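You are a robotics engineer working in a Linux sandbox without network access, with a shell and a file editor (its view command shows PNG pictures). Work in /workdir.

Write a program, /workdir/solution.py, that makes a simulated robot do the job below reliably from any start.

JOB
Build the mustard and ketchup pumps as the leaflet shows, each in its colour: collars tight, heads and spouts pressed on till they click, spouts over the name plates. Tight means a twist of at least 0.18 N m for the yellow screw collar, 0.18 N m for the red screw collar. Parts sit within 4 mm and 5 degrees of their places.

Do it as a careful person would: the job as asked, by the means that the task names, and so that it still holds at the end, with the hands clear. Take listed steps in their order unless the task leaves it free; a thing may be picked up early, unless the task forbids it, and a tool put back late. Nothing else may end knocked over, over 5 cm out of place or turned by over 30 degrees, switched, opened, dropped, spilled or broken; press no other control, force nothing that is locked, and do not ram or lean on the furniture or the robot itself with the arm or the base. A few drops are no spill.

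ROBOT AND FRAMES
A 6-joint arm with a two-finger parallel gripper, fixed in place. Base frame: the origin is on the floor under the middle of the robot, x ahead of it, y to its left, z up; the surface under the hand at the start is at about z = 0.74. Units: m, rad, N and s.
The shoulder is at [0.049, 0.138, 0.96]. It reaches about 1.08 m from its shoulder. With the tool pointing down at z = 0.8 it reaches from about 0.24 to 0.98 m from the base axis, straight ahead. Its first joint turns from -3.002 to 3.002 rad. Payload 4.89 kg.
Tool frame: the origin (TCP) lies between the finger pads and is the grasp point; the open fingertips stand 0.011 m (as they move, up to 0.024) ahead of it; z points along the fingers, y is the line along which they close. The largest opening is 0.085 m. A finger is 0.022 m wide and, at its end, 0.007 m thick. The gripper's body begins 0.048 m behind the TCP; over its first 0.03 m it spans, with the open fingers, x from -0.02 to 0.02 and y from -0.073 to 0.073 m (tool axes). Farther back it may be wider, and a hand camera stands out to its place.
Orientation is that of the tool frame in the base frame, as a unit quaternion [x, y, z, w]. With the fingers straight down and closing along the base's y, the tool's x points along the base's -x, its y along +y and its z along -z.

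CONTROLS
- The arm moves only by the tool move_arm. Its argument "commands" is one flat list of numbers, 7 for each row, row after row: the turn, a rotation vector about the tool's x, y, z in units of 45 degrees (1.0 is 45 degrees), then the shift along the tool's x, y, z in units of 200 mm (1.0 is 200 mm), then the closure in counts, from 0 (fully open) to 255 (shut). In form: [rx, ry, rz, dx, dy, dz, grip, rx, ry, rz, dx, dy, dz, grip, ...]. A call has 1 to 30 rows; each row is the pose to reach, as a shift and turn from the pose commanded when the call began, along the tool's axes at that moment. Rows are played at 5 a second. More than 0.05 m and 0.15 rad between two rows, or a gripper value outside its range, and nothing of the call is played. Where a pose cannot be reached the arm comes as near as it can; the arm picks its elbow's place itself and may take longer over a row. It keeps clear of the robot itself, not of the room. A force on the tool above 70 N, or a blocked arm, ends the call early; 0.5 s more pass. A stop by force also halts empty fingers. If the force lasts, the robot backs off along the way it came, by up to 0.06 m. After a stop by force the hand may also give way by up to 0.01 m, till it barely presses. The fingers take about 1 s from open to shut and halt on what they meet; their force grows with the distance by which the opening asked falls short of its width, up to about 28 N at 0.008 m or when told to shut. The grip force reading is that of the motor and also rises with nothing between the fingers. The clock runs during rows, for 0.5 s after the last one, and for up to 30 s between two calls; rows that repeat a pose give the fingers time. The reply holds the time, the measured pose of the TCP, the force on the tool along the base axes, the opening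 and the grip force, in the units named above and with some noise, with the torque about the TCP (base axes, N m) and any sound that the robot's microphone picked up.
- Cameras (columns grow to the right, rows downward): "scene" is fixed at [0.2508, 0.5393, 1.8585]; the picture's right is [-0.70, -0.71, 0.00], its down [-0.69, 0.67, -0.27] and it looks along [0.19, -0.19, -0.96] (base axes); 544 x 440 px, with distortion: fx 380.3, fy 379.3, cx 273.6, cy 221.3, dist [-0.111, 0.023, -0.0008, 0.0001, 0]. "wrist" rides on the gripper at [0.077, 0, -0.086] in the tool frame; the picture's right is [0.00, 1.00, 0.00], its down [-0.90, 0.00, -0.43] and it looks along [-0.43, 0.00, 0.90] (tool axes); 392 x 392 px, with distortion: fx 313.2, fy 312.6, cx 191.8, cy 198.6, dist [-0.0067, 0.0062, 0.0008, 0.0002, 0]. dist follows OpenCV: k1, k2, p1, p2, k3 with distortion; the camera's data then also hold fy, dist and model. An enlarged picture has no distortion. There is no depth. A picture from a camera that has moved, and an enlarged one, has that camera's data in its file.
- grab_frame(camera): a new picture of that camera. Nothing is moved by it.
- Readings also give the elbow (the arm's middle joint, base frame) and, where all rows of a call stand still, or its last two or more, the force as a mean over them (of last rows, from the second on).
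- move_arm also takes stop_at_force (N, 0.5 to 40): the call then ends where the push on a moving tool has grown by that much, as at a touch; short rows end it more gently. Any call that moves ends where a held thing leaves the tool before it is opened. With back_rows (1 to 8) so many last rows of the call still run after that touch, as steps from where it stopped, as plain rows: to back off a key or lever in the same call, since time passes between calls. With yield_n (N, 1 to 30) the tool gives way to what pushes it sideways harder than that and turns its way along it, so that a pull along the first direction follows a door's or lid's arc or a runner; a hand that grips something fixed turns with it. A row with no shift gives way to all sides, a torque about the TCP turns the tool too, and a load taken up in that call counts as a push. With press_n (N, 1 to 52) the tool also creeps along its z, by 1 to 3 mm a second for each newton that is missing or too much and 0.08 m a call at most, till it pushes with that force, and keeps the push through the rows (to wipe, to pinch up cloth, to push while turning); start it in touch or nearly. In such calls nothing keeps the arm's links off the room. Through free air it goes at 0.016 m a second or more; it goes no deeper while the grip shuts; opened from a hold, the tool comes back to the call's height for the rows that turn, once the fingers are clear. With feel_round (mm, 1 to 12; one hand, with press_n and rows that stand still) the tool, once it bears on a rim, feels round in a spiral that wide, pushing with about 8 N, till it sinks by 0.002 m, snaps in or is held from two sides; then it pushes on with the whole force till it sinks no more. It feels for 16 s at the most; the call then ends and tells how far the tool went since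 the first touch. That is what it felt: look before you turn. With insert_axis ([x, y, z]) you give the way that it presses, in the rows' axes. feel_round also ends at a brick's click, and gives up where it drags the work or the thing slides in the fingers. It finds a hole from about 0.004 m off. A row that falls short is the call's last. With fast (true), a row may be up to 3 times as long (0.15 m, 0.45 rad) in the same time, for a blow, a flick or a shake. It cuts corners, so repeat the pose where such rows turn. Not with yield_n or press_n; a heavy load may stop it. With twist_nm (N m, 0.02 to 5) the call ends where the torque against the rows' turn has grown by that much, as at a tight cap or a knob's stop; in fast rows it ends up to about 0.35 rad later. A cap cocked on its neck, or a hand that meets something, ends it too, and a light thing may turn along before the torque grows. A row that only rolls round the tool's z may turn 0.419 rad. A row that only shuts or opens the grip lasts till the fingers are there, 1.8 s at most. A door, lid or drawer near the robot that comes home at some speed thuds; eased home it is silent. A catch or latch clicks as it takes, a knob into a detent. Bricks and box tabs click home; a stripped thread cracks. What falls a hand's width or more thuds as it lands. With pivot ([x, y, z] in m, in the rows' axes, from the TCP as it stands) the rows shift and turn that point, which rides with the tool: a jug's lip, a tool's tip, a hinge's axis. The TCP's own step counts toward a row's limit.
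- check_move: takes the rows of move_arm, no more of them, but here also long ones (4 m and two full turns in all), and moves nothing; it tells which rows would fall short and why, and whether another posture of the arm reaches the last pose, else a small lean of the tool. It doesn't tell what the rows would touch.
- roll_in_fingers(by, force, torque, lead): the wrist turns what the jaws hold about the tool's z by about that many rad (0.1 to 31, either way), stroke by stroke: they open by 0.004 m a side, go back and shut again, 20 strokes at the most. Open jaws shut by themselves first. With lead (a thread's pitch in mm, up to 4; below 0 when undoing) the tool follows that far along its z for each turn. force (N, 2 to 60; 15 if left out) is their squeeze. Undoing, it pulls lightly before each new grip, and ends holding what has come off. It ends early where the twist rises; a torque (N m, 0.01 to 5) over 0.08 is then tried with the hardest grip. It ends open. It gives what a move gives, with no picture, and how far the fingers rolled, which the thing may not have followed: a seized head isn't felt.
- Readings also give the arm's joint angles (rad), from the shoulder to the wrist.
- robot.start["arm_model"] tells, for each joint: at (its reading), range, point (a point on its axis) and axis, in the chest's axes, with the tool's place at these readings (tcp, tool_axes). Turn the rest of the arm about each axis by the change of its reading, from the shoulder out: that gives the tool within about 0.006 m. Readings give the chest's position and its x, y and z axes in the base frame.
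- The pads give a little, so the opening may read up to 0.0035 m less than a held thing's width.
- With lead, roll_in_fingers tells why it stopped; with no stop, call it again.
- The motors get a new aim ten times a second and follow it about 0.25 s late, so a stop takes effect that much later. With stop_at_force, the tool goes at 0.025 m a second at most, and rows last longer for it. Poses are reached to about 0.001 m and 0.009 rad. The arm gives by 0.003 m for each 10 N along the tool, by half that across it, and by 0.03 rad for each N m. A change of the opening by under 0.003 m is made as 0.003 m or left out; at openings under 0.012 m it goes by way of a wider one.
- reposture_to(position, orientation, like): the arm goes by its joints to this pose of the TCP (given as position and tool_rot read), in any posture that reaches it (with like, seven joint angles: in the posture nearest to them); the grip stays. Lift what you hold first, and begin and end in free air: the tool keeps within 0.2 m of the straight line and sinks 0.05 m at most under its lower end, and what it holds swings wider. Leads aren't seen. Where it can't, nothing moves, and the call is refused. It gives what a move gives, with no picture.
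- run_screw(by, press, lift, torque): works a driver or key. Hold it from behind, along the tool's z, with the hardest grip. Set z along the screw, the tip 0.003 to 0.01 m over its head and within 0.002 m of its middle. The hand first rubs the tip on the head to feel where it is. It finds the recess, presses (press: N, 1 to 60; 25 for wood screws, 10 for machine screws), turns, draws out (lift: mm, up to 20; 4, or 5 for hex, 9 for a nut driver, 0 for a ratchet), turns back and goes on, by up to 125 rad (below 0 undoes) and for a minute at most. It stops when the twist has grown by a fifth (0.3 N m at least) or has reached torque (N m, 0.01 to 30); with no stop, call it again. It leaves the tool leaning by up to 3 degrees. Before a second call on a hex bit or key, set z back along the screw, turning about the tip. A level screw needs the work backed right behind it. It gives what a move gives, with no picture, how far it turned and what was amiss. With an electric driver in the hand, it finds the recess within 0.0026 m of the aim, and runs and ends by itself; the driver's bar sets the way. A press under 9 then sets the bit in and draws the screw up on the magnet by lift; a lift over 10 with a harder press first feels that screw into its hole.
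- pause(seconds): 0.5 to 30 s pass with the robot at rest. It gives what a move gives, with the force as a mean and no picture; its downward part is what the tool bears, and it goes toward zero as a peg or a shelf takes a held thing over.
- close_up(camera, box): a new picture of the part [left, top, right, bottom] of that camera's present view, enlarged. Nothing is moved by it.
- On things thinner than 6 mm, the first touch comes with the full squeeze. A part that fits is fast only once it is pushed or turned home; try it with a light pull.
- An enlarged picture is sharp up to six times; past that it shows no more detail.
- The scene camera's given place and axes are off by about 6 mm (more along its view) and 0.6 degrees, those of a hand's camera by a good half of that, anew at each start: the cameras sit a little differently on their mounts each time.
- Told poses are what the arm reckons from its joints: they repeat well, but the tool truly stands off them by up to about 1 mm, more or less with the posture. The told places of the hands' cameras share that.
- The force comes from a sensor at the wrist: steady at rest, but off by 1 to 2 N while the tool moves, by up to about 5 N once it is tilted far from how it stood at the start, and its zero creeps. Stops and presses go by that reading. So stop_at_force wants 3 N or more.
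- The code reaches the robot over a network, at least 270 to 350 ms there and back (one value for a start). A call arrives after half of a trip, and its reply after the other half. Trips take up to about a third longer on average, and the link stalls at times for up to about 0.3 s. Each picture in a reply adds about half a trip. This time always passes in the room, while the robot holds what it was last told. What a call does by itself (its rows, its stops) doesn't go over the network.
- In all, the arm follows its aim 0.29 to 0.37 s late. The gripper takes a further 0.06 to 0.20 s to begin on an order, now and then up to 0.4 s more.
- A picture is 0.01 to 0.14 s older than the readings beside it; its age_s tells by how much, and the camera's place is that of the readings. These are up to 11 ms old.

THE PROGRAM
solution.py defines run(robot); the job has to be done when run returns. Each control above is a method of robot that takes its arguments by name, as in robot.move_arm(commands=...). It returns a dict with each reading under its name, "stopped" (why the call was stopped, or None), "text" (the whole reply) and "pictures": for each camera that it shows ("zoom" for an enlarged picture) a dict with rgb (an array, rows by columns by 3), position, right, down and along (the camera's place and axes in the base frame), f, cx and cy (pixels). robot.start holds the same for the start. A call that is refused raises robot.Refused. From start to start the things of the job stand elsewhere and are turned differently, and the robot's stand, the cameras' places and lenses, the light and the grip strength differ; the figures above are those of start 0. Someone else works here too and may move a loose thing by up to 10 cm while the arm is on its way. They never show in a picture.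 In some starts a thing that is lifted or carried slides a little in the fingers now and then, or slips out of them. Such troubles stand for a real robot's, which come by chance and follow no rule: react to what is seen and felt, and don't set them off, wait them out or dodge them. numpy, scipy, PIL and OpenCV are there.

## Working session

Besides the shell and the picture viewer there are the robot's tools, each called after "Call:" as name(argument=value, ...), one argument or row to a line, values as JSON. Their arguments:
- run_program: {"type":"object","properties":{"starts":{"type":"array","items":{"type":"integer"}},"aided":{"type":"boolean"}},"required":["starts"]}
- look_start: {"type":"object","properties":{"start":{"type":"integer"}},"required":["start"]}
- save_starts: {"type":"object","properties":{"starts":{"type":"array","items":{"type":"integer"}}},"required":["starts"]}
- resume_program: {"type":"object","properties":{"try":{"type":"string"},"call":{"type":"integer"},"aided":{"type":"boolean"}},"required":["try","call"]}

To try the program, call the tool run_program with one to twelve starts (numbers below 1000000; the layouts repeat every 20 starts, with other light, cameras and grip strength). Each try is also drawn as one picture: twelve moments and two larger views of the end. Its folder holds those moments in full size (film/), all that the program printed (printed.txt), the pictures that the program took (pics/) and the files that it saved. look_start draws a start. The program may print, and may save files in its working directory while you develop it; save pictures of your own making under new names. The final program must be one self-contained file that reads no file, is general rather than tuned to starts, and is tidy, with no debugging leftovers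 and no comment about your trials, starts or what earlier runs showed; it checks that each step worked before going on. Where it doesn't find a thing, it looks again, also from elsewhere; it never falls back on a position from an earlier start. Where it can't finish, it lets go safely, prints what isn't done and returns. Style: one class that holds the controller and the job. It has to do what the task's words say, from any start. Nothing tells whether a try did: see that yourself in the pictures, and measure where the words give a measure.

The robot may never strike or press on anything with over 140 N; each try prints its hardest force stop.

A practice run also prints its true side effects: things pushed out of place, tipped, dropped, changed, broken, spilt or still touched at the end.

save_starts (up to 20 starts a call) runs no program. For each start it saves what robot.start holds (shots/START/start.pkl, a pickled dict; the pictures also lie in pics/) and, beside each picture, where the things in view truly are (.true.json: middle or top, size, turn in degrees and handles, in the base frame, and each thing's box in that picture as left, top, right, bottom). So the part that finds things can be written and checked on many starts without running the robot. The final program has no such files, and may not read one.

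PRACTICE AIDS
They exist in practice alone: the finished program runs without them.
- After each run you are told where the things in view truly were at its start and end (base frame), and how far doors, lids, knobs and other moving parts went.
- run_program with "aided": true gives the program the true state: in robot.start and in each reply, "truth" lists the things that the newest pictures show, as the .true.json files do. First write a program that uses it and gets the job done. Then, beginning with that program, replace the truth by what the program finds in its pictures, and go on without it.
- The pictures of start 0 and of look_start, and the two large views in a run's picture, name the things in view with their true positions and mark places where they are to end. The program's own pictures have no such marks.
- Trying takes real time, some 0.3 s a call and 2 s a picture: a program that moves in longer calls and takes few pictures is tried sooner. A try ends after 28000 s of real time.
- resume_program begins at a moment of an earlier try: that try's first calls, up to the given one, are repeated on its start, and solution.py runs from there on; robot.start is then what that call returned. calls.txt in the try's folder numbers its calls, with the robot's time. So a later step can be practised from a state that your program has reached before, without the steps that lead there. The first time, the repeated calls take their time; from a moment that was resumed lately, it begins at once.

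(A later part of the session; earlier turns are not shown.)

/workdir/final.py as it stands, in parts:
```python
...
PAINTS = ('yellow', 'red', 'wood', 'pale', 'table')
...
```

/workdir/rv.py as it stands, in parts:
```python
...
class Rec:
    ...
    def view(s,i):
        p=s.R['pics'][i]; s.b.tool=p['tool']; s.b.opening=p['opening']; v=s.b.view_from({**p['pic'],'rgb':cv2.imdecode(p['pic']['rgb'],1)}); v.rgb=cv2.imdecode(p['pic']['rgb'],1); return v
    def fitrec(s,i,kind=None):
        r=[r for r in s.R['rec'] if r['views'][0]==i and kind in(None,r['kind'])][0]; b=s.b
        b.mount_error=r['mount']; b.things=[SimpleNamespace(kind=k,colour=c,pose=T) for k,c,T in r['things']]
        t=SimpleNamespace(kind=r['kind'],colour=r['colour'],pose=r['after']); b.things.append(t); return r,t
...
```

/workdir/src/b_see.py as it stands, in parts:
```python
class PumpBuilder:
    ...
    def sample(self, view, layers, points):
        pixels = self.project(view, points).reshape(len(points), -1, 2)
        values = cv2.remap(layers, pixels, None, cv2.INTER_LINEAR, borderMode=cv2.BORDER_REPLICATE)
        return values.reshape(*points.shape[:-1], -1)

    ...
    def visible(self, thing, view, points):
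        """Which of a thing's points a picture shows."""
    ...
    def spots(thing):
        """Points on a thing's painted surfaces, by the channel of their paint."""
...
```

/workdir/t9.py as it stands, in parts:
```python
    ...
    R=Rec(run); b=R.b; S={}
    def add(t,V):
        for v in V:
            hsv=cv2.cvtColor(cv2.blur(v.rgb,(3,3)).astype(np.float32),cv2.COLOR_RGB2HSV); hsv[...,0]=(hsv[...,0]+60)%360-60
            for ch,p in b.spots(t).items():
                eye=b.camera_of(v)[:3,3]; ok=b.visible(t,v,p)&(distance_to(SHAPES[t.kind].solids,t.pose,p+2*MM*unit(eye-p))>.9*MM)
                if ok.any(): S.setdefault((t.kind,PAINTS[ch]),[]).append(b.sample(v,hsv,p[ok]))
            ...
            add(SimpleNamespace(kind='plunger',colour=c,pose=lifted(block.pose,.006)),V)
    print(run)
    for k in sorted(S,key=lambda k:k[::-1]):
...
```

```bash
cd /workdir; python3 - <<'E'
s=open('t9.py').read()
s=s.replace("    def add(t,V):","""    r,t=R.fitrec(13,'stand'); W=[]
    for i in r['views']:
        v=R.view(i); p=b.spots(t)[PAINTS.index('pale')]; p=p[b.visible(t,v,p)]; W.append(b.sample(v,v.image,p))
    W=np.vstack(W); W=W[(W.max(1)<245)&(W.min(1)>np.median(W.min(1)))]; W=np.median(W/W.mean(1,keepdims=True),0); print(W)
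    def add(t,V):""").replace("astype(np.float32),cv2.COLOR","astype(np.float32)/W,cv2.COLOR")
s=s.replace("    print(run)","""    im=np.vstack([R.view(i).rgb[:200].reshape(-1,3)[::50] for i in range(1,13)]).astype(np.float32)/W; S[('x','table')]=[cv2.cvtColor(im[None],cv2.COLOR_RGB2HSV)[0][im[:,1]>im[:,0]*1.15]]
    print(run)""")
open('t9.py','w').write(s)
E
python3 t9.py | cut -d v -f1
```

```text
[1.08 0.99 0.93]
019_start13
   ('leaflet', 'pale') 458 hue [32. 37. 60.] sat [0.08 0.12 0.27] 
   ('stand', 'pale') 585 hue [  4.  37. 236.] sat [0.01 0.04 0.11] 
   ('plunger', 'red') 128 hue [ 6. 15. 28.] sat [0.32 0.66 0.79] 
   ('spout', 'red') 74 hue [ 6. 12. 26.] sat [0.51 0.72 0.86] 
   ('stand', 'red') 327 hue [-3.  3. 10.] sat [0.12 0.39 0.67] 
   ('x', 'table') 11452 hue [166. 170. 174.] sat [0.2  0.23 0.27] 
   ('block', 'wood') 260 hue [31. 33. 63.] sat [0.19 0.47 0.54] 
   ('plunger', 'yellow') 128 hue [36. 40. 51.] sat [0.46 0.7  0.88] 
   ('spout', 'yellow') 102 hue [36. 38. 41.] sat [0.6  0.84 0.93] 
   ('stand', 'yellow') 336 hue [38. 40. 44.] sat [0.17 0.51 0.71] 
[1.1  1.01 0.89]
019_start0
   ('barrel', 'pale') 1079 hue [ 38.  74. 153.] sat [0.02 0.07 0.21] 
   ('stand', 'pale') 685 hue [  5.  98. 237.] sat [0.02 0.05 0.11] 
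   ('well', 'pale') 1082 hue [ 35.  39. 111.] sat [0.07 0.16 0.22] 
   ('collar', 'red') 888 hue [ 4.  5. 11.] sat [0.41 0.74 0.84] 
   ('head', 'red') 562 hue [ 4.  5. 10.] sat [0.43 0.71 0.86] 
   ('plate', 'red') 673 hue [ 4.  5. 11.] sat [0.22 0.61 0.82] 
   ('plunger', 'red') 120 hue [ 5. 12. 24.] sat [0.23 0.63 0.81] 
   ('spout', 'red') 66 hue [13. 20. 26.] sat [0.35 0.52 0.67] 
   ('stand', 'red') 374 hue [-5.  4. 17.] sat [0.07 0.3  0.65] 
   ('x', 'table') 11851 hue [164. 169. 174.] sat [0.19 0.23 0.27] 
   ('block', 'wood') 260 hue [31. 34. 59.] sat [0.19 0.49 0.55] 
   ('collar', 'yellow') 987 hue [40. 42. 50.] sat [0.49 0.86 0.94] 
   ('head', 'yellow') 553 hue [39. 42. 51.] sat [0.48 0.81 0.95] 
   ('plate', 'yellow') 551 hue [38. 41. 54.] sat [0.28 0.68 0.9 ] 
   ('plunger', 'yellow') 157 hue [35. 40. 50.] sat [0.41 0.68 0.85] 
   ('spout', 'yellow') 113 hue [ 33.  40. 100.] sat [0.13 0.49 0.88] 
   ('stand', 'yellow') 368 hue [34. 40. 43.] sat [0.13 0.5  0.72] 
[1.05 1.02 0.94]
019_start1
   ('barrel', 'pale') 1118 hue [ 41. 125. 175.] sat [0.02 0.07 0.19] 
   ('leaflet', 'pale') 398 hue [ 34.  40. 158.] sat [0.07 0.11 0.27] 
   ('stand', 'pale') 684 hue [  7. 111. 225.] sat [0.01 0.05 0.11] 
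   ('well', 'pale') 886 hue [ 36.  40. 134.] sat [0.08 0.14 0.21] 
   ('collar', 'red') 1058 hue [ 3.  5. 12.] sat [0.38 0.7  0.82] 
   ('head', 'red') 541 hue [ 3.  5. 12.] sat [0.41 0.71 0.82] 
   ('plate', 'red') 478 hue [ 3.  4. 11.] sat [0.19 0.59 0.77] 
   ('plunger', 'red') 114 hue [ 4. 10. 21.] sat [0.3  0.65 0.79] 
   ('spout', 'red') 111 hue [10. 17. 31.] sat [0.32 0.58 0.7 ] 
   ('stand', 'red') 579 hue [ 2.  4. 11.] sat [0.14 0.42 0.68] 
   ('x', 'table') 11634 hue [166. 170. 174.] sat [0.19 0.23 0.27] 
   ('block', 'wood') 258 hue [30. 34. 57.] sat [0.22 0.46 0.54] 
   ('collar', 'yellow') 1115 hue [40. 44. 51.] sat [0.57 0.84 0.94] 
   ('head', 'yellow') 538 hue [41. 43. 51.] sat [0.5  0.89 0.98] 
   ('plate', 'yellow') 733 hue [40. 42. 50.] sat [0.39 0.66 0.95] 
   ('plunger', 'yellow') 114 hue [34. 40. 44.] sat [0.51 0.71 0.87] 
   ('spout', 'yellow') 84 hue [35. 41. 58.] sat [0.22 0.71 0.89] 
   ('stand', 'yellow') 572 hue [38. 41. 43.] sat [0.22 0.54 0.75] 
[1.   1.02 0.98]
019_start8
   ('leaflet', 'pale') 404 hue [31. 38. 97.] sat [0.07 0.09 0.23] 
   ('stand', 'pale') 677 hue [ 20. 117. 236.] sat [0.01 0.04 0.09] 
   ('well', 'pale') 888 hue [ 35.  40. 116.] sat [0.07 0.14 0.23] 
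   ('plate', 'red') 385 hue [2. 4. 7.] sat [0.35 0.64 0.81] 
   ('stand', 'red') 523 hue [-13.   1.   7.] sat [0.12 0.33 0.59] 
   ('x', 'table') 11688 hue [168. 174. 179.] sat [0.21 0.25 0.29] 
   ('block', 'wood') 260 hue [30. 33. 53.] sat [0.23 0.47 0.55] 
   ('plate', 'yellow') 655 hue [39. 45. 94.] sat [0.25 0.7  0.92] 
   ('stand', 'yellow') 527 hue [37. 41. 44.] sat [0.19 0.55 0.76] 
```

```bash
cd /workdir && wc -l src/*.py && cat src/a_head.py
```

```text
  295 src/a_head.py
  346 src/b_see.py
  144 src/c_move.py
  360 src/d_job.py
   61 src/z_dev.py
 1206 total
"""Builds the mustard and ketchup pumps on their stand, guided by the wrist camera.

Shapes and grips are listed in mm, in each thing's own frame (origin in the middle of its foot,
z up). Everything else is in metres and radians; poses are 4 x 4 matrices in the base frame.
"""
from functools import lru_cache
from types import SimpleNamespace

import cv2
import numpy as np
from scipy.spatial.transform import Rotation

MM = 0.001
DEG = np.pi / 180
TABLE = 0.74
UP = np.array([0.0, 0.0, 1.0])
WORK_AREA = (0.16, -0.60, 1.16, 0.92)
COLOURS = ('yellow', 'red')
PAINTS = ('yellow', 'red', 'wood', 'pale', 'table')

SHOULDER = np.array([0.06, 0.0, 0.96])
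UPPER_ARM, FOREARM, SIDE_STEP, WRIST_LINK, HAND_LENGTH = 0.425, 0.392, 0.134, 0.1, 0.242
WIDEST = 85 * MM
DOWNWARD = np.diag([-1.0, 1.0, -1.0, 1.0])


# ---------------------------------------------------------------------------------- geometry

def pose(position=(0, 0, 0), turn=(0, 0, 0)):
    """A pose from a position and a rotation vector."""
    matrix = np.eye(4)
    matrix[:3, :3] = Rotation.from_rotvec(turn).as_matrix()
    matrix[:3, 3] = position
    return matrix


def yawed(angle):
    return pose(turn=(0, 0, angle))


def pitched(angle):
    return pose(turn=(0, angle, 0))


def lifted(frame, height):
    return pose((0, 0, height)) @ frame


def backed(tool, distance):
    return tool @ pose((0, 0, -distance))


def inverse(frame):
    return np.linalg.inv(frame)


def turn_of(frame):
    return Rotation.from_matrix(frame[..., :3, :3]).as_rotvec()


def yaw_of(frame):
    return np.arctan2(frame[1, 0], frame[0, 0])


def angle_between(a, b):
    return np.arccos(np.clip(np.sum(unit(a) * unit(b), axis=-1), -1, 1))


def unit(vectors):
    return vectors / np.maximum(np.linalg.norm(vectors, axis=-1, keepdims=True), 1e-9)


def carried(frame, points):
    """Points of a frame (or of a stack of frames) in the coordinates of its parent."""
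    return points @ np.swapaxes(frame[..., :3, :3], -1, -2) + frame[..., None, :3, 3]


def ring(z, diameter, y=0):
    """Points and tangents of a level circle."""
    angle = np.linspace(0, 2 * np.pi, int(20 + diameter), endpoint=False)
    cos, sin, zero = np.cos(angle), np.sin(angle), 0 * angle
    return np.c_[diameter / 2 * cos, y + diameter / 2 * sin, z + zero, -sin, cos, zero]


def line(start, end):
    """Points and tangents of a straight edge, short of its corners."""
    way = np.subtract(end, start)
    length = np.linalg.norm(way)
    along = np.linspace(3 / length, 1 - 3 / length, int(2.3 * np.sqrt(length)))
    return np.c_[start + along[:, None] * way, np.tile(way / length, (len(along), 1))]


def outline(*corners):
    return np.vstack([line(a, b) for a, b in zip(corners, corners[1:] + corners[:1])])


def oblong(z, width, length, x=0, y=0):
    return outline(*[(x + i * width / 2, y + j * length / 2, z)
                     for i, j in ((-1, -1), (1, -1), (1, 1), (-1, 1))])


def box(z0, z1, width, length, x=0, y=0, corner=0, paint=None):
    """An upright prism with rounded corners."""
    return SimpleNamespace(middle=np.array([x, y, (z0 + z1) / 2]) * MM, corner=corner * MM,
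                           half=np.array([width, length, z1 - z0]) / 2 * MM, paint=paint)


def drum(z0, z1, diameter, y=0, paint=None):
    return box(z0, z1, diameter, diameter, 0, y, diameter / 2, paint)


def skin(solids, spacing):
    """Points spread over the surfaces of some solids."""
    points = []
    for solid in solids:
        steps = [np.linspace(-1, 1, int(np.ceil(2 * half / spacing)) + 1) for half in solid.half]
        grid = np.stack(np.meshgrid(*steps), axis=-1).reshape(-1, 3)
        grid = grid[np.abs(grid).max(axis=1) == 1] * solid.half
        straight = solid.half - (solid.corner, solid.corner, 0)
        core = np.clip(grid, -straight, straight)
        bulge = np.minimum(np.linalg.norm(grid - core, axis=1, keepdims=True), solid.corner)
        points.append(solid.middle + core + unit(grid - core) * bulge)
    return np.vstack(points)


def distance_to(solids, frame, points):
    """Signed distance from points to the nearest of some solids."""
    local = (points - frame[:3, 3]) @ frame[:3, :3]
    nearest = np.inf
    for solid in solids:
        x, y, z = np.moveaxis(np.abs(local - solid.middle) - solid.half, -1, 0)
        x, y = x + solid.corner, y + solid.corner
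        side = np.hypot(x.clip(0), y.clip(0)) + np.minimum(np.maximum(x, y), 0) - solid.corner
        whole = np.hypot(side.clip(0), z.clip(0)) + np.minimum(np.maximum(side, z), 0)
        nearest = np.minimum(nearest, whole)
    return nearest


# ---------------------------------------------------------------------------------- the things

def shape(edges, solids, tubes=(), period=2 * np.pi):
    """Edges and the flanks of tubes show in pictures; solids hide, collide and bear paint.

    The period is the turn after which the shape looks the same (0 for a round one).
    """
    points = skin(solids, 8 * MM)
    low, high = points.min(axis=0), points.max(axis=0)
    return SimpleNamespace(edges=edges, solids=solids, tubes=tubes, period=period, skin=points,
                           middle=(low + high) / 2, radius=np.linalg.norm(high - low) / 2)


SHAPES = {
    'stand': shape(
        [oblong(62, 199.2, 127.7, 0, 25.6),
         oblong(62, 62.4, 101.9, -52, 25.6), oblong(62, 62.4, 101.9, 52, 25.6),
         oblong(10.7, 80.2, 39.1, -52, -64.1), oblong(10.7, 80.2, 39.1, 52, -64.1)],
        [box(0, 62, 199, 127.5, 0, 25.6, paint='pale'), box(0, 9, 200, 52, 0, -63.5),
         box(9, 10.7, 80, 39, -52, -64.1, paint='yellow'),
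         box(9, 10.7, 80, 39, 52, -64.1, paint='red')]),
    'leaflet': shape(
        [outline((-210, -96, 0), (210, -96, 0), (210, 0, 265), (-210, 0, 265))],
        [box(z, z + 33, 420, 180 - 0.7 * z, paint='pale') for z in range(0, 264, 33)]),
    'block': shape(
        [oblong(34, 219, 63)], [box(0, 34, 220, 64, paint='wood')], period=np.pi),
    'well': shape(
        [oblong(95, 56, 96), oblong(95, 51, 91)],
        [box(0, 95, 56, 96, corner=4, paint='pale')], period=np.pi),
    'plate': shape(
        [oblong(18, 57.8, 97.9), ring(18, 11.5, -32), ring(30, 32, 20), ring(30, 28, 20),
         ring(28.5, 25, 20)],
        [box(8, 18, 58, 98, paint='own'), box(0, 8, 48, 88, paint='own'), drum(18, 28, 33, 20)]),
    'barrel': shape(
        [ring(119, 30.5), ring(119, 23), ring(107.5, 32.6), ring(0, 24)],
        [drum(107.5, 116, 32.5, paint='pale'), drum(116, 119, 30.5, paint='pale'),
         drum(0, 107.5, 24)],
        [((0, 0, 3), (0, 0, 107), 24)], period=0),
    'plunger': shape(
        [ring(152, 5), ring(150, 10), ring(104, 17), ring(90, 17), ring(26, 17), ring(0, 17)],
        [drum(0, 26, 17, paint='own'), drum(26, 150, 10), drum(90, 104, 17, paint='own')],
        [((0, 0, 104), (0, 0, 150), 10), ((0, 0, 26), (0, 0, 87), 10),
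         ((0, 0, 0), (0, 0, 26), 17), ((0, 0, 90), (0, 0, 104), 17)], period=0),
    'collar': shape(
        [ring(24, 39.7), ring(24, 11.3), ring(22.2, 44), ring(0, 44)],
        [drum(0, 22, 44, paint='own'), drum(22, 24, 39.7, paint='own')],
        [((0, 0, 0), (0, 0, 22), 44)], period=0),
    'head': shape(
        [ring(23.2, 35.3), ring(13, 35.3), ring(0, 22)],
        [drum(13, 23, 35.3, paint='own'), drum(0, 13, 22, paint='own'),
         drum(23, 26, 25, paint='own')],
        [((0, 0, 13), (0, 0, 23), 35.3)], period=0),
    'spout': shape(
        [ring(25, 18), ring(49.5, 18)],
        [drum(25, 49.5, 18, paint='own'), drum(0, 72, 8.5), box(67.5, 76, 8.5, 44, 0, -22),
         box(54, 70, 8.5, 14, 0, -50)],
        [((0, 0, 25), (0, 0, 49.5), 18), ((0, -5, 71.7), (0, -43, 71.7), 8.6),
         ((0, -44, 68.5), (0, -53.5, 53), 8.6)]),
}

# Ways to take a part: the point between the pads, the width there, how far the fingertips pass
# that point, and the directions (degrees from the part's y) along which the fingers may close.
ALL_ROUND = range(0, 360, 15)
GRIPS = {
    'well': [((0, y, 85), 56, 11, (90, 270)) for y in (0, -14, 14)],
    'plate': [((0, y, 13), 58, 4.5, (90, 270)) for y in (0, -14, 14, -28, 28)]
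             + [((0, 20, 25), 33.5, 4.5, ALL_ROUND)],
    'barrel': [((0, 0, 113.5), 32.5, 4.5, ALL_ROUND)],
    'plunger': [((0, 0, 138), 10, 13, ALL_ROUND)],
    'collar': [((0, 0, 13), 44, 7, ALL_ROUND)],
    'head': [((0, 0, 18), 35.3, 9, ALL_ROUND)],
    'spout': [((0, 0, 41), 18, 8, (90, 270, 70, 110, 250, 290))],
}


def step(parent, mouth, seat, stroke, click=False):
    """A step of the leaflet: the part goes straight down at the mouth of its parent.

    The seat is the height of its foot over the table, the stroke how far above that it begins.
    """
    return SimpleNamespace(parent=parent, mouth=np.array(mouth) * MM, seat=TABLE + seat * MM,
                           stroke=stroke * MM, click=click)


STEPS = {
    'well': step('stand', (52, 25.6, 62), 10, 62),
    'plate': step('well', (0, 0, 95), 97, 18),
    'barrel': step('plate', (0, 20, 30), 19, 118),
    'plunger': step('barrel', (0, 0, 119), 23, 125),
    'collar': step('plunger', (0, 0, 152), 124.5, 60),
    'head': step('plunger', (0, 0, 152), 163, 22, click=True),
    'spout': step('plate', (0, -32, 18), 91, 34, click=True),
}
TIGHT_COLLAR_SEAT = TABLE + 118 * MM
TIGHT_TWIST, THREAD_PITCH = 0.35, 3
BLOCK_HOLES = {'plunger': [(0, 0, 6)], 'spout': [(-80, 0, 9), (80, 0, 9)]}


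def finger_reach(opening):
    """How far the fingertips stand ahead of the TCP."""
    return np.interp(opening / MM, (18, 32, 45, 58, 72, 85), (24.1, 23.4, 21.8, 19.5, 16, 10.9)) * MM


def fingers(opening):
    """The solids of both fingers and their links, in the tool frame."""
    tip, half = finger_reach(opening) / MM, opening / MM / 2
    return [solid for side in (-1, 1) for solid in (
        box(tip - 40, tip, 22, 7, y=side * (half + 3.5)),
        box(tip - 44, tip - 6, 22, 14, y=side * (half + 7)),
        box(tip - 62, tip - 40, 30, 36, y=side * (half + 16)))]


@lru_cache
def hand_skin(opening):
    """Points on the fingers, the gripper's body, the wrist and the camera."""
    body = [box(-100, finger_reach(opening) / MM - 62, 42, 126 + 26 * opening / WIDEST),
            drum(-300, -100, 80), box(-124, -83, 36, 36, x=85), box(-130, -105, 34, 20, x=54),
            box(-125, -85, 24, 40, x=-45)]
    return np.vstack([skin(fingers(opening), 11 * MM), skin(body, 18 * MM)])


def arm_at(tools):
    """For a stack of tool poses: which are in reach, the last joint, and balls along the arm."""
    x_axis, y_axis, z_axis, position = np.moveaxis(tools[:, :3], -1, 0)
    wrist = position - HAND_LENGTH * z_axis - SHOULDER
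    span = np.hypot(wrist[:, 0], wrist[:, 1]).clip(SIDE_STEP)
    heading = np.arctan2(wrist[:, 1], wrist[:, 0]) - np.arcsin(SIDE_STEP / span)
    ahead = np.c_[np.cos(heading), np.sin(heading), 0 * heading]
    left = np.cross(UP, ahead)
    link = unit(np.cross(z_axis, left))
    fore_end = wrist - SIDE_STEP * left - WRIST_LINK * link
    out, height = np.sum(fore_end * ahead, axis=1), fore_end[:, 2]
    cos = (out ** 2 + height ** 2 - UPPER_ARM ** 2 - FOREARM ** 2) / (2 * UPPER_ARM * FOREARM)
    bend = np.arccos(cos.clip(-1, 1))
    lean = np.arctan2(out, height) - np.arctan2(FOREARM * np.sin(bend), UPPER_ARM + FOREARM * cos)
    elbow = UPPER_ARM * (np.sin(lean)[:, None] * ahead + np.cos(lean)[:, None] * UP)
    roll = np.arctan2(np.sum(link * y_axis, axis=1), -np.sum(link * x_axis, axis=1))
    off_the_body = (out > 0.08) & (bend < 2.65) & ((lean > 0) | (elbow[:, 1] > -0.072))
    in_reach = off_the_body & (bend > 0.16) & (np.abs(roll) < 2.85)
    bones = ((SIDE_STEP * left, elbow + SIDE_STEP * left, 0.062), (elbow, fore_end, 0.05),
             (fore_end - 0.02 * left, fore_end + 0.16 * left, 0.045),
             (wrist - 0.13 * link, wrist + 0.02 * link, 0.045))
    along = np.linspace(0, 1, 12)[:, None]
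    balls = np.concatenate([a[:, None] + along * (b - a)[:, None] for a, b, _ in bones], axis=1)
    return SimpleNamespace(in_reach=in_reach, roll=roll, balls=SHOULDER + balls,
                           radii=np.repeat([radius for *_, radius in bones], len(along)))


def paint_of(rgb):
    """Which pixels have which of the paints, one channel for each."""
    hue, saturation, _ = cv2.split(cv2.cvtColor(rgb.astype(np.float32), cv2.COLOR_RGB2HSV))
    greenish = (hue > 100) & (hue < 200) & (saturation > 0.1)
    return np.dstack([(hue > 36) & (hue < 72) & (saturation > 0.33),
                      ((hue < 18) | (hue > 340)) & (saturation > 0.25),
                      (hue > 20) & (hue < 48) & (saturation > 0.28) & (saturation < 0.66),
                      (saturation < 0.33) & ~greenish, greenish]).astype(np.float32)
```

```bash
cd /workdir && cat src/b_see.py
```

```text
class PumpBuilder:
    """The arm's controller and the job."""

    def __init__(self, robot):
        self.robot = robot
        self.things = []
        self.pumps = {colour: {} for colour in COLOURS}
        self.table = None
        self.held = None
        self.hold = None
        self.mount_error = np.eye(4)
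        self.tries = np.random.default_rng(0).normal(size=(1500, 12))
        self.tries[0] = 0
        self.note(robot.start)
        self.lens = self.view_from(robot.start['pictures']['wrist'])
        self.mount = inverse(self.tool) @ self.lens.camera
        self.aperture = WIDEST
        self.aim = self.tool

    def note(self, reply):
        self.tool = pose(reply['position'], Rotation.from_quat(reply['tool_rot']).as_rotvec())
        self.opening = reply['grip_width']
        if self.held:
            self.held.pose = self.tool @ inverse(self.hold.tool)
        return reply

    # ------------------------------------------------------------------------------ pictures

    def view_from(self, picture):
        axes = np.c_[picture['right'], picture['down'], picture['along']]
        return SimpleNamespace(
            image=cv2.GaussianBlur(picture['rgb'].astype(np.float32), (0, 0), 0.8),
            paint=paint_of(cv2.blur(picture['rgb'], (3, 3))),
            camera=pose(picture['position'], Rotation.from_matrix(axes).as_rotvec()),
            focal=np.array([picture['f'], picture.get('fy', picture['f'])]),
            centre=np.array([picture['cx'], picture['cy']]),
            dist=picture.get('dist', np.zeros(5)), tool=self.tool, opening=self.opening)

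    def photo(self, *things):
        """A picture from the wrist, enlarged on some things or else whole."""
        self.note(self.robot.pause(seconds=0.5))
        if not things:
            return self.view_from(self.robot.grab_frame(camera='wrist')['pictures']['wrist'])
        self.lens.camera = self.tool @ self.mount
        points = np.vstack([carried(t.pose, SHAPES[t.kind].skin) for t in things])
        size = self.lens.image.shape[0]
        pixels = self.project(self.lens, points).clip(0, size)
        low, high = pixels.min(axis=0), pixels.max(axis=0)
        half = int(np.clip((high - low).max() / 2 + 25, 50, size / 2))
        u, v = np.clip((low + high) / 2, half, size - half).astype(int).tolist()
        reply = self.robot.close_up(camera='wrist', box=[u - half, v - half, u + half, v + half])
        return self.view_from(reply['pictures']['zoom'])

    def camera_of(self, view):
        return view.camera @ self.mount_error

    def project(self, view, points):
        camera = self.camera_of(view)
        local = (points - camera[:3, 3]) @ camera[:3, :3]
        flat = local[..., :2] / local[..., 2:].clip(1e-3)
        k1, k2, p1, p2, k3 = view.dist
        r2 = np.sum(flat ** 2, axis=-1, keepdims=True).clip(0, 2)
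        scale = 1 + r2 * (k1 + r2 * (k2 + r2 * k3)) + 2 * (flat @ (p2, p1))[..., None]
        return ((flat * scale + r2 * (p2, p1)) * view.focal + view.centre).astype(np.float32)

    def sample(self, view, layers, points):
        pixels = self.project(view, points).reshape(len(points), -1, 2)
        values = cv2.remap(layers, pixels, None, cv2.INTER_LINEAR, borderMode=cv2.BORDER_REPLICATE)
        return values.reshape(*points.shape[:-1], -1)

    @staticmethod
    def unhidden(points, eye, hiders):
        """Which points no solid hides from the eye; hiders are (solids, frame, margin)."""
        sight = unit(eye - points)[:, None] * np.geomspace(2 * MM, 0.2, 30)[:, None]
        free = np.ones(len(points), bool)
        for solids, frame, margin in hiders:
            free &= distance_to(solids, frame, points[:, None] + sight).min(axis=1) > margin
        return free

    def visible(self, thing, view, points):
        """Which of a thing's points a picture shows."""
        hiders = [(SHAPES[thing.kind].solids, thing.pose, -0.4 * MM),
                  (fingers(view.opening), view.tool, 0.5 * MM)]
        hiders += [(SHAPES[other.kind].solids, other.pose, -0.4 * MM) for other in self.things
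                   if other is not thing and self.gap(thing, other) < 0.1]
        pixels = self.project(view, points)
        shown = np.all((pixels > 4) & (pixels < np.array(view.image.shape[1::-1]) - 5), axis=1)
        if shown.any():
            shown[shown] = self.unhidden(points[shown], self.camera_of(view)[:3, 3], hiders)
        return shown

    @staticmethod
    def middle(thing):
        return carried(thing.pose, SHAPES[thing.kind].middle[None])[0]

    def gap(self, one, other):
        """The room between the balls that enclose two things."""
        return (np.linalg.norm(self.middle(one) - self.middle(other))
                - SHAPES[one.kind].radius - SHAPES[other.kind].radius)

    @staticmethod
    def contour(thing, eye):
        """Points and tangents of a thing's edges and flanks, as seen from the eye."""
        form = SHAPES[thing.kind]
        curves = list(form.edges)
        for start, end, diameter in form.tubes:
            axis = unit(np.subtract(end, start))
            toward = (eye - thing.pose[:3, 3]) @ thing.pose[:3, :3] / MM - start
            toward -= axis * (toward @ axis)
            sin = diameter / 2 / max(np.linalg.norm(toward), diameter)
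            for cos in np.sqrt(1 - sin ** 2) * np.array([-1, 1]):
                flank = diameter / 2 * (cos * np.cross(axis, unit(toward)) + sin * unit(toward))
                curves.append(line(start + flank, end + flank))
        curves = np.vstack(curves)
        points = carried(thing.pose, curves[:, :3] * MM)
        tangents = curves[:, 3:] @ thing.pose[:3, :3].T
        broadside = np.linalg.norm(np.cross(unit(eye - points), tangents), axis=1) > 0.2
        return points[broadside], tangents[broadside]

    def edges_near(self, view, points, tangents, normals, reach):
        """Offsets and strengths of the clearest edges across each point of a contour."""
        pixel = np.linalg.norm(points - view.camera[:3, 3], axis=1).mean() / view.focal[0]
        step = max(pixel / 2, reach / 80)
        across = np.arange(-int(reach / step) - 8, int(reach / step) + 9) * step
        along = np.linspace(-1, 1, 5) * max(0.6 * MM, 1.5 * pixel)
        grid = (points[:, None, None] + across[:, None, None] * normals[:, None, None]
                + along[:, None] * tangents[:, None, None])
        profile = self.sample(view, view.image, grid).mean(axis=2)
        slope = np.linalg.norm(profile[:, 2:] - profile[:, :-2], axis=2) * max(pixel / step, 1) / 2
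        before, here, after = slope[:, :-2], slope[:, 1:-1], slope[:, 2:]
        summit = ((after - before) / (2 * here - before - after).clip(1e-6)).clip(-1, 1) / 2
        rival = cv2.dilate(here, np.ones((1, 2 * int(4 * pixel / step) + 1), np.uint8))
        strength = ((here > before) & (here >= after)) * here ** 2 / (here ** 2 + 9)
        strength *= np.sqrt(here / rival.clip(1e-6))
        best = np.argsort(-strength, axis=1)[:, :8]
        return (np.take_along_axis(across[2:-2] + step * summit, best, axis=1),
                np.take_along_axis(strength, best, axis=1), np.full(len(points), pixel))

    def fit(self, thing, views, spread, pivot=None, mount_spread=(0,) * 6):
        """Moves a thing's pose onto the edges in some pictures; tells how well it matches.

        The spreads are the expected errors (mm and degrees) of the thing, along and about the
        axes of the pivot, and of the camera on its mount.
        """
        pivot = pose(thing.pose[:3, 3]) if pivot is None else pivot
        spread = np.r_[spread, mount_spread] * np.tile(np.repeat([MM, DEG], 3), 2)
        extent = max(spread[:3].max(), spread[3:6].max() * SHAPES[thing.kind].radius, spread[6:9].max())
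        moved, match, scatter = np.zeros(12), 0.0, 1.0
        while scatter * extent > 0.2 * MM:
            rows = []
            for view in views:
                camera = self.camera_of(view)
                points, tangents = self.contour(thing, camera[:3, 3])
                shown = self.visible(thing, view, points)
                if shown.sum() < 8:
                    continue
                points, tangents = points[shown], tangents[shown]
                normals = unit(np.cross(camera[:3, 3] - points, tangents))
                slopes = [sign * vectors @ frame[:3, :3] for sign, frame in ((1, pivot), (-1, camera))
                          for vectors in (normals, np.cross(points - frame[:3, 3], normals))]
                reach = 3 * scatter * extent + 1 * MM
                rows.append((np.hstack(slopes) * spread,
                             *self.edges_near(view, points, tangents, normals, reach)))
            if not rows:
                return 0.0
            step, match = self.align(*map(np.concatenate, zip(*rows)), moved, scatter, extent)
            moved += step
            step = step * spread
            shifted = pivot @ pose(step[:3], step[3:6])
            thing.pose = shifted @ inverse(pivot) @ thing.pose
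            pivot = shifted
            self.mount_error = self.mount_error @ pose(step[6:9], step[9:])
            scatter *= 0.55
        return match

    def align(self, slopes, offsets, strengths, pixels, moved, scatter, extent):
        """The step, in spreads, that best lays a contour on edges: searched, then solved."""
        blur = np.maximum(max(0.4 * scatter * extent, 0.25 * MM), 0.6 * pixels)[:, None]

        def pull(shift, some=slice(None)):
            miss = (shift[..., None] - offsets[some]) / blur[some]
            return strengths[some] * np.exp(-0.5 * miss ** 2)

        some = slice(None, None, 1 + len(slopes) // 160)
        tries = self.tries * scatter
        merit = pull(tries @ slopes[some].T, some).max(axis=2).mean(axis=1)
        step = tries[np.argmax(merit - 0.004 * np.sum((moved + tries) ** 2, axis=1))]
        for _ in range(4):
            pulls = pull(slopes @ step)
            wanted = np.take_along_axis(offsets, pulls.argmax(axis=1)[:, None], axis=1)[:, 0]
            weighted = slopes.T * pulls.max(axis=1) / (1.2 * MM) ** 2
            step = np.linalg.solve(weighted @ slopes + np.eye(12), weighted @ wanted - moved)
        return step, pull(slopes @ step).max(axis=1).mean()

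    @staticmethod
    def spots(thing):
        """Points on a thing's painted surfaces, by the channel of their paint."""
        spots = {}
        for solid in SHAPES[thing.kind].solids:
            if solid.paint:
                channel = PAINTS.index(thing.colour if solid.paint == 'own' else solid.paint)
                points = skin([solid], max(4 * MM, solid.half.max() / 6))
                spots.setdefault(channel, []).append(carried(thing.pose, points))
        return {channel: np.vstack(points) for channel, points in spots.items()}

    def paint_match(self, thing, views):
        """The share of a thing's visible surface that has the paint it should."""
        hits = [np.full(4, 0.35)]
        for channel, points in self.spots(thing).items():
            for view in views:
                shown = points[self.visible(thing, view, points)]
                if len(shown):
                    hits.append(self.sample(view, view.paint, shown)[:, channel])
        return np.concatenate(hits).mean()

    def chart(self, views, corner, cells, cell, level):
        """The edges (as doubled angles) and the paints that pictures show on a level plane."""
        total = np.zeros((cells[1], cells[0], len(PAINTS) + 3), np.float32)
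        plane = np.array([[cell, 0, corner[0]], [0, cell, corner[1]], [0, 0, level], [0, 0, 1]])
        for view in views:
            camera = self.camera_of(view)
            free = np.ones(view.image.shape[:2], np.float32)
            hiders = [(solid, view.tool) for solid in fingers(view.opening)]
            hiders += [(solid, t.pose) for t in self.things for solid in SHAPES[t.kind].solids]
            for solid, frame in hiders:
                points = carried(frame, skin([solid], max(solid.corner, solid.half.max() / 2)))
                if points[:, 2].max() > level + 5 * MM:
                    points[:, 2] = points[:, 2].clip(level)
                    pixels = self.project(view, points).clip(-3000, 3000).astype(np.int32)
                    cv2.fillConvexPoly(free, cv2.convexHull(pixels), 0)
            lens = np.c_[np.diag(np.r_[view.focal, 0])[:, :2], np.r_[view.centre, 1]]
            warp = lens @ inverse(camera)[:3] @ plane
            soft = cv2.GaussianBlur(view.image, (0, 0), 0.4 * cell * view.focal[0] / (camera[2, 3] - level))
            image, paint, free = (
                cv2.warpPerspective(layer, warp, cells, flags=cv2.INTER_LINEAR | cv2.WARP_INVERSE_MAP)
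                for layer in (soft, view.paint, free))
            dx, dy = (cv2.Sobel(image, -1, *order, scale=1 / 8) for order in ((1, 0), (0, 1)))
            xx, yy, xy = (np.einsum('ijk,ijk->ij', *pair) for pair in ((dx, dx), (dy, dy), (dx, dy)))
            edges = np.dstack([yy - xx, -2 * xy]) / (xx + yy + 60)[..., None]
            total += np.dstack([edges, paint, free]) * cv2.erode(free, None)[..., None]
        return np.ascontiguousarray(np.moveaxis(total[..., :-1] / total[..., -1:].clip(0.5), -1, 0))

    def stencil(self, thing):
        """A thing from straight above: its edge points with their directions, and its spots."""
        eye = thing.pose[:3, 3] + 5 * UP
        hiders = [(SHAPES[thing.kind].solids, thing.pose, -0.4 * MM)]
        points, tangents = self.contour(thing, eye)
        shown = self.unhidden(points, eye, hiders)
        groups = {None: np.c_[points, np.arctan2(tangents[:, 1], tangents[:, 0])][shown]}
        for channel, points in self.spots(thing).items():
            inside = distance_to(hiders[0][0], thing.pose, points - 3 * MM * UP) < -1 * MM
            shown = self.unhidden(points, eye, hiders) & inside
            groups[channel] = np.c_[points, 0 * shown][shown]
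        for key, rows in groups.items():
            rows[:, 2] = TABLE + np.round((rows[:, 2] - TABLE) / (3 * MM)) * 3 * MM
            levels, counts = np.unique(rows[:, 2], return_counts=True)
            rows = rows[np.isin(rows[:, 2], levels[np.argsort(-counts, kind='stable')[:3]])]
            most = 70 if key is None else 24
            groups[key] = rows[np.linspace(0, len(rows) - 1, min(most, len(rows))).astype(int)]
        return {key: rows for key, rows in groups.items() if len(rows)}

    def candidates(self, thing, views, area, period):
        """The likeliest poses in an area for a thing that rests as its pose says."""
        radius = SHAPES[thing.kind].radius
        cell = np.clip(radius / 24, 2 * MM, 5 * MM)
        rim = int(1.5 * radius / cell) + 2
        corner = np.array(area[:2])
        width, height = ((area[2:] - corner) / cell).astype(int).tolist()
        stencil = self.stencil(thing)
        charts = {level: self.chart(views, corner - rim * cell, (width + 2 * rim, height + 2 * rim),
                                    cell, level)
                  for level in np.unique(np.vstack(list(stencil.values()))[:, 2])}
        best, best_yaw = np.zeros((2, height, width), np.float32)
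        for yaw in np.arange(0, max(period, 1e-6), min(1.6 * cell / radius, 0.15)):
            score = np.ones_like(best)
            for channel, rows in stencil.items():
                total = np.zeros_like(best)
                places = np.round(carried(yawed(yaw), rows[:, :3])[:, :2] / cell).astype(int) + rim
                for (x, y), (level, angle) in zip(places, rows[:, 2:]):
                    window = charts[level][:, y:y + height, x:x + width]
                    if channel is None:
                        total += window[0] * np.float32(np.cos(2 * (angle + yaw)))
                        total += window[1] * np.float32(np.sin(2 * (angle + yaw)))
                    else:
                        total += window[2 + channel]
                power = 1 if channel is None else 1 / (len(stencil) - 1)
                score *= (total.clip(0) / len(rows)) ** power
            best_yaw[score > best] = yaw
            best = np.maximum(best, score)
        peaks = np.argwhere((best == cv2.dilate(best, np.ones((9, 9)))) & (best > 0.08))
        return sorted(((best[y, x], pose((*(corner + cell * np.array([x, y])), 0), (0, 0, best_yaw[y, x]))
                        @ thing.pose) for y, x in peaks), key=lambda found: -found[0])

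    def overlaps(self, thing, but=None):
        points = carried(thing.pose, SHAPES[thing.kind].skin)
        for other in self.things:
            if other is not thing and other is not but and self.gap(thing, other) < 0:
                if np.mean(distance_to(SHAPES[other.kind].solids, other.pose, points) < 0) > 0.1:
                    return True
        return False

    def outline_table(self, views):
        """The outline of the table's top, as a convex polygon."""
        cell, corner = 8 * MM, np.array(WORK_AREA[:2]) - 0.2
        green = self.chart(views, corner, (175, 240), cell, TABLE)[2 + PAINTS.index('table')] > 0.6
        green = cv2.morphologyEx(green.astype(np.uint8), cv2.MORPH_OPEN, np.ones((5, 5)))
        if green.sum() < 2000:
            raise RuntimeError('the table was not found')
        return (corner + cell * cv2.convexHull(cv2.findNonZero(green))).astype(np.float32)

    def on_table(self, point, margin):
        return cv2.pointPolygonTest(self.table, tuple(point[:2]), True) > margin

    def find(self, kind, colour, views, area=WORK_AREA):
        """Looks for a thing standing on the table; gives its pose or None."""
        resting = SimpleNamespace(kind=kind, colour=colour, pose=pose((0, 0, TABLE)))
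        found = []
        for score, frame in self.candidates(resting, views, area, SHAPES[kind].period):
            thing = SimpleNamespace(kind=kind, colour=colour, pose=frame)
            if len(found) < 8 and self.on_table(self.middle(thing), -0.01) and not self.overlaps(thing):
                thing.merit = score * self.paint_match(thing, views)
                found.append(thing)
        found = sorted(found, key=lambda thing: -thing.merit)[:3]
        for thing in found:
            thing.merit *= self.fit(thing, views, (3, 3, 0, 0, 0, 2))
        self.found = found
        best = max(found, key=lambda thing: thing.merit, default=None)
        least = 0.03 if kind == 'stand' else 0.09
        return best.pose if best and best.merit > least else None

    def find_in_block(self, kind, colour, views):
        """Looks for a plunger or a spout in the holes of the drying blocks."""
        found = []
        for block in (thing for thing in self.things if thing.kind == 'block'):
            for hole in BLOCK_HOLES[kind]:
                for yaw in (0, np.pi) if SHAPES[kind].period else (0,):
                    frame = block.pose @ pose(np.array(hole) * MM, (0, 0, yaw))
                    thing = SimpleNamespace(kind=kind, colour=colour, pose=frame)
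                    paint = self.paint_match(thing, views)
                    if paint > 0.3 and not self.overlaps(thing, but=block):
                        thing.merit = paint * self.fit(thing, views, (1, 1, 0, 1, 1, 4))
                        found.append(thing)
        self.found = found
        best = max(found, key=lambda thing: thing.merit, default=None)
        return best.pose if best and best.merit > 0.15 else None
```

```bash
cd /workdir && cat src/c_move.py
```

```text
    # ------------------------------------------------------------------------------ moving

    @staticmethod
    def between(start, goal, shares):
        """Poses along a way on which the last joint keeps off its limits.

        A short way is straight; a long one curves round the robot.
        """
        roll = np.diff(arm_at(np.array([start, goal])).roll)[0]
        swing = turn_of(inverse(start) @ goal @ yawed(-roll))
        poses = np.array([start @ pose(turn=share * swing) @ yawed(share * roll) for share in shares])
        poses[:, :3, 3] = start[:3, 3] + shares[:, None] * (goal - start)[:3, 3]
        if np.linalg.norm((goal - start)[:2, 3]) > 0.12:
            first, last = (complex(*(end[:3, 3] - SHOULDER)[:2]) for end in (start, goal))
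            places = first * (last / first) ** shares
            poses[:, :2, 3] = SHOULDER[:2] + np.c_[places.real, places.imag]
        return poses

    def way(self, start, goal, shift, turn):
        """Poses from start to goal, in steps of at most that shift and turn."""
        poses = self.between(start, goal, np.linspace(0, 1, 11))
        steps = inverse(poses[:-1]) @ poses[1:]
        count = int(10 * max(np.linalg.norm(steps[:, :3, 3], axis=1).max() / shift,
                             np.linalg.norm(turn_of(steps), axis=1).max() / turn)) + 1
        return self.between(start, goal, np.arange(1, count + 1) / count)

    def play(self, poses, **options):
        """One call of the arm through some poses, with the grip as it is asked to be."""
        strained = np.linalg.norm((self.aim - self.tool)[:3, 3]) > 2.5 * MM
        steps = inverse(self.aim if strained else self.tool) @ poses
        closure = round(255 * (1 - self.aperture / WIDEST))
        rows = np.c_[turn_of(steps) / (45 * DEG), steps[:, :3, 3] / 0.2, np.full(len(steps), closure)]
        reply = self.note(self.robot.move_arm(commands=rows.ravel().tolist(), **options))
        fell_short = 'out of reach' in reply['text']
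        guarded = options and not reply['stopped'] and not fell_short
        self.aim = poses[-1] if guarded else self.tool
        if self.held and self.opening < self.hold.width - 6 * MM:
            self.lose('it slipped out of the fingers')
        if reply['stopped'] and self.held and 'force' not in reply['stopped']:
            self.lose(reply['stopped'])
        if fell_short or (reply['stopped'] and not options):
            raise RuntimeError(f"the arm did not get there ({reply['stopped']})")
        return reply

    def lose(self, why):
        part, self.held = self.held, None
        part.lost = True
        raise RuntimeError(f'the {part.kind} was lost: {why}')

    def move(self, goal, force=None):
        """Moves the tool straight to a pose; with a force, slowly and only up to that touch."""
        options = {'stop_at_force': force} if force else {}
        shift = 5 * MM if force else 30 * MM if self.held else 42 * MM
        poses = self.way(self.tool, goal, shift, 0.13)
        for chunk in np.array_split(poses, 1 + len(poses) // (30 if force else 22)):
            reply = self.play(chunk, **options)
            if reply['stopped']:
                break
        return reply

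    def settle(self, goal):
        """Moves to a pose and takes out what error is left."""
        for _ in range(3):
            self.move(goal)
            error = inverse(goal) @ self.tool
            if np.linalg.norm(error[:3, 3]) < 0.5 * MM and np.linalg.norm(turn_of(error)) < 0.005:
                break

    def set_grip(self, aperture):
        self.aperture = min(aperture, WIDEST)
        return self.play(self.tool[None])

    def clearance(self, tools, opening, laden=False, close_to=()):
        """The least room round the arm, the hand and its load at each pose; -1 out of reach.

        The fingertips may come closer to the table and to the things that they work on.
        """
        arm = arm_at(tools)
        hand = hand_skin(round(opening, 3))
        slack = 8 * MM * (hand[:, 2] > finger_reach(opening) - 16 * MM)
        if laden:
            hand = np.vstack([hand, carried(inverse(self.hold.tool), SHAPES[self.held.kind].skin)])
        points = np.concatenate([carried(tools, hand), arm.balls], axis=1)
        radii = np.broadcast_to(np.r_[np.zeros(len(hand)), arm.radii], points.shape[:2])
        slack = np.broadcast_to(np.pad(slack, (0, points.shape[1] - len(slack))), radii.shape)
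        room = points[..., 2] - TABLE - radii + slack
        for thing in self.things:
            if thing is not self.held:
                form = SHAPES[thing.kind]
                near = np.linalg.norm(points - self.middle(thing), axis=2) - radii < form.radius + 0.03
                gaps = distance_to(form.solids, thing.pose, points[near]) - radii[near]
                if any(thing is other for other in close_to):
                    gaps += slack[near]
                room[near] = np.minimum(room[near], gaps)
        return np.where(arm.in_reach, room.min(axis=1).clip(max=0.03), -1)

    def raised(self, tool, height):
        """The pose lifted till all in the hand is above a height, and moved in or out to be in reach."""
        points = hand_skin(round(self.opening, 3))
        if self.held:
            points = np.vstack([points, carried(inverse(self.hold.tool), SHAPES[self.held.kind].skin)])
        tool = lifted(tool, max(0, height - carried(tool, points)[:, 2].min()))
        inward = unit((SHOULDER - tool[:3, 3]) * (1, 1, 0))
        ways = np.arange(-0.25, 0.255, 0.01)
        options = np.array([pose(inward * way) @ tool for way in ways])
        well_in_reach = np.convolve(arm_at(options).in_reach, np.ones(5), 'same') == 5
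        return options[np.argmin(np.abs(ways) - well_in_reach)]

    def travel(self, goal):
        """Goes to a pose over the things on the table, by the lowest way that is clear."""
        routes = []
        for height in TABLE + np.array([0.17, 0.21, 0.25, 0.29, 0.33]):
            stops = [self.tool, self.raised(self.tool, height), self.raised(goal, height), goal]
            poses = np.vstack([self.way(a, b, 15 * MM, 0.12) for a, b in zip(stops, stops[1:])])
            room = self.clearance(poses, self.opening, laden=bool(self.held))
            routes.append((room.min(), stops))
            if room.min() >= min(20 * MM, room[0] - MM, room[-1] - MM) and room.min() > 0:
                break
        room, stops = max(routes, key=lambda route: route[0])
        if room <= 0:
            raise RuntimeError('no clear way was found')
        for before, stop in zip(stops, stops[1:]):
            if not np.allclose(before, stop, atol=1e-4):
                self.move(stop)

    def viewpoint(self, target, heading, pitch, distance):
        """The tool pose from which the camera looks at a point."""
        ahead = pose(turn=np.full(3, 120 * DEG / np.sqrt(3)))
        camera = pose(target) @ yawed(heading) @ pitched(pitch) @ ahead @ pose((0, 0, -distance))
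        return camera @ inverse(self.mount)

    def look_at(self, target, turn, pitch, distance, lowest, *things):
        """Takes a picture of a point, as nearly from the given side as the arm can; or None."""
        heading = np.arctan2(*(target - SHOULDER)[1::-1])
        options = np.array([self.viewpoint(target, heading + share * turn * DEG,
                                           (pitch + change) * DEG, distance + farther)
                            for share in (1, 0.6, 0) for change in (0, -7, 7, -14, -21, -28)
                            for farther in (0, 0.05, 0.1)])
        usable = (self.clearance(options, self.opening) > 0.025) & (options[:, 2, 3] > lowest)
        if not usable.any():
            return None
        self.travel(options[np.argmax(usable)])
        return self.photo(*things)
```

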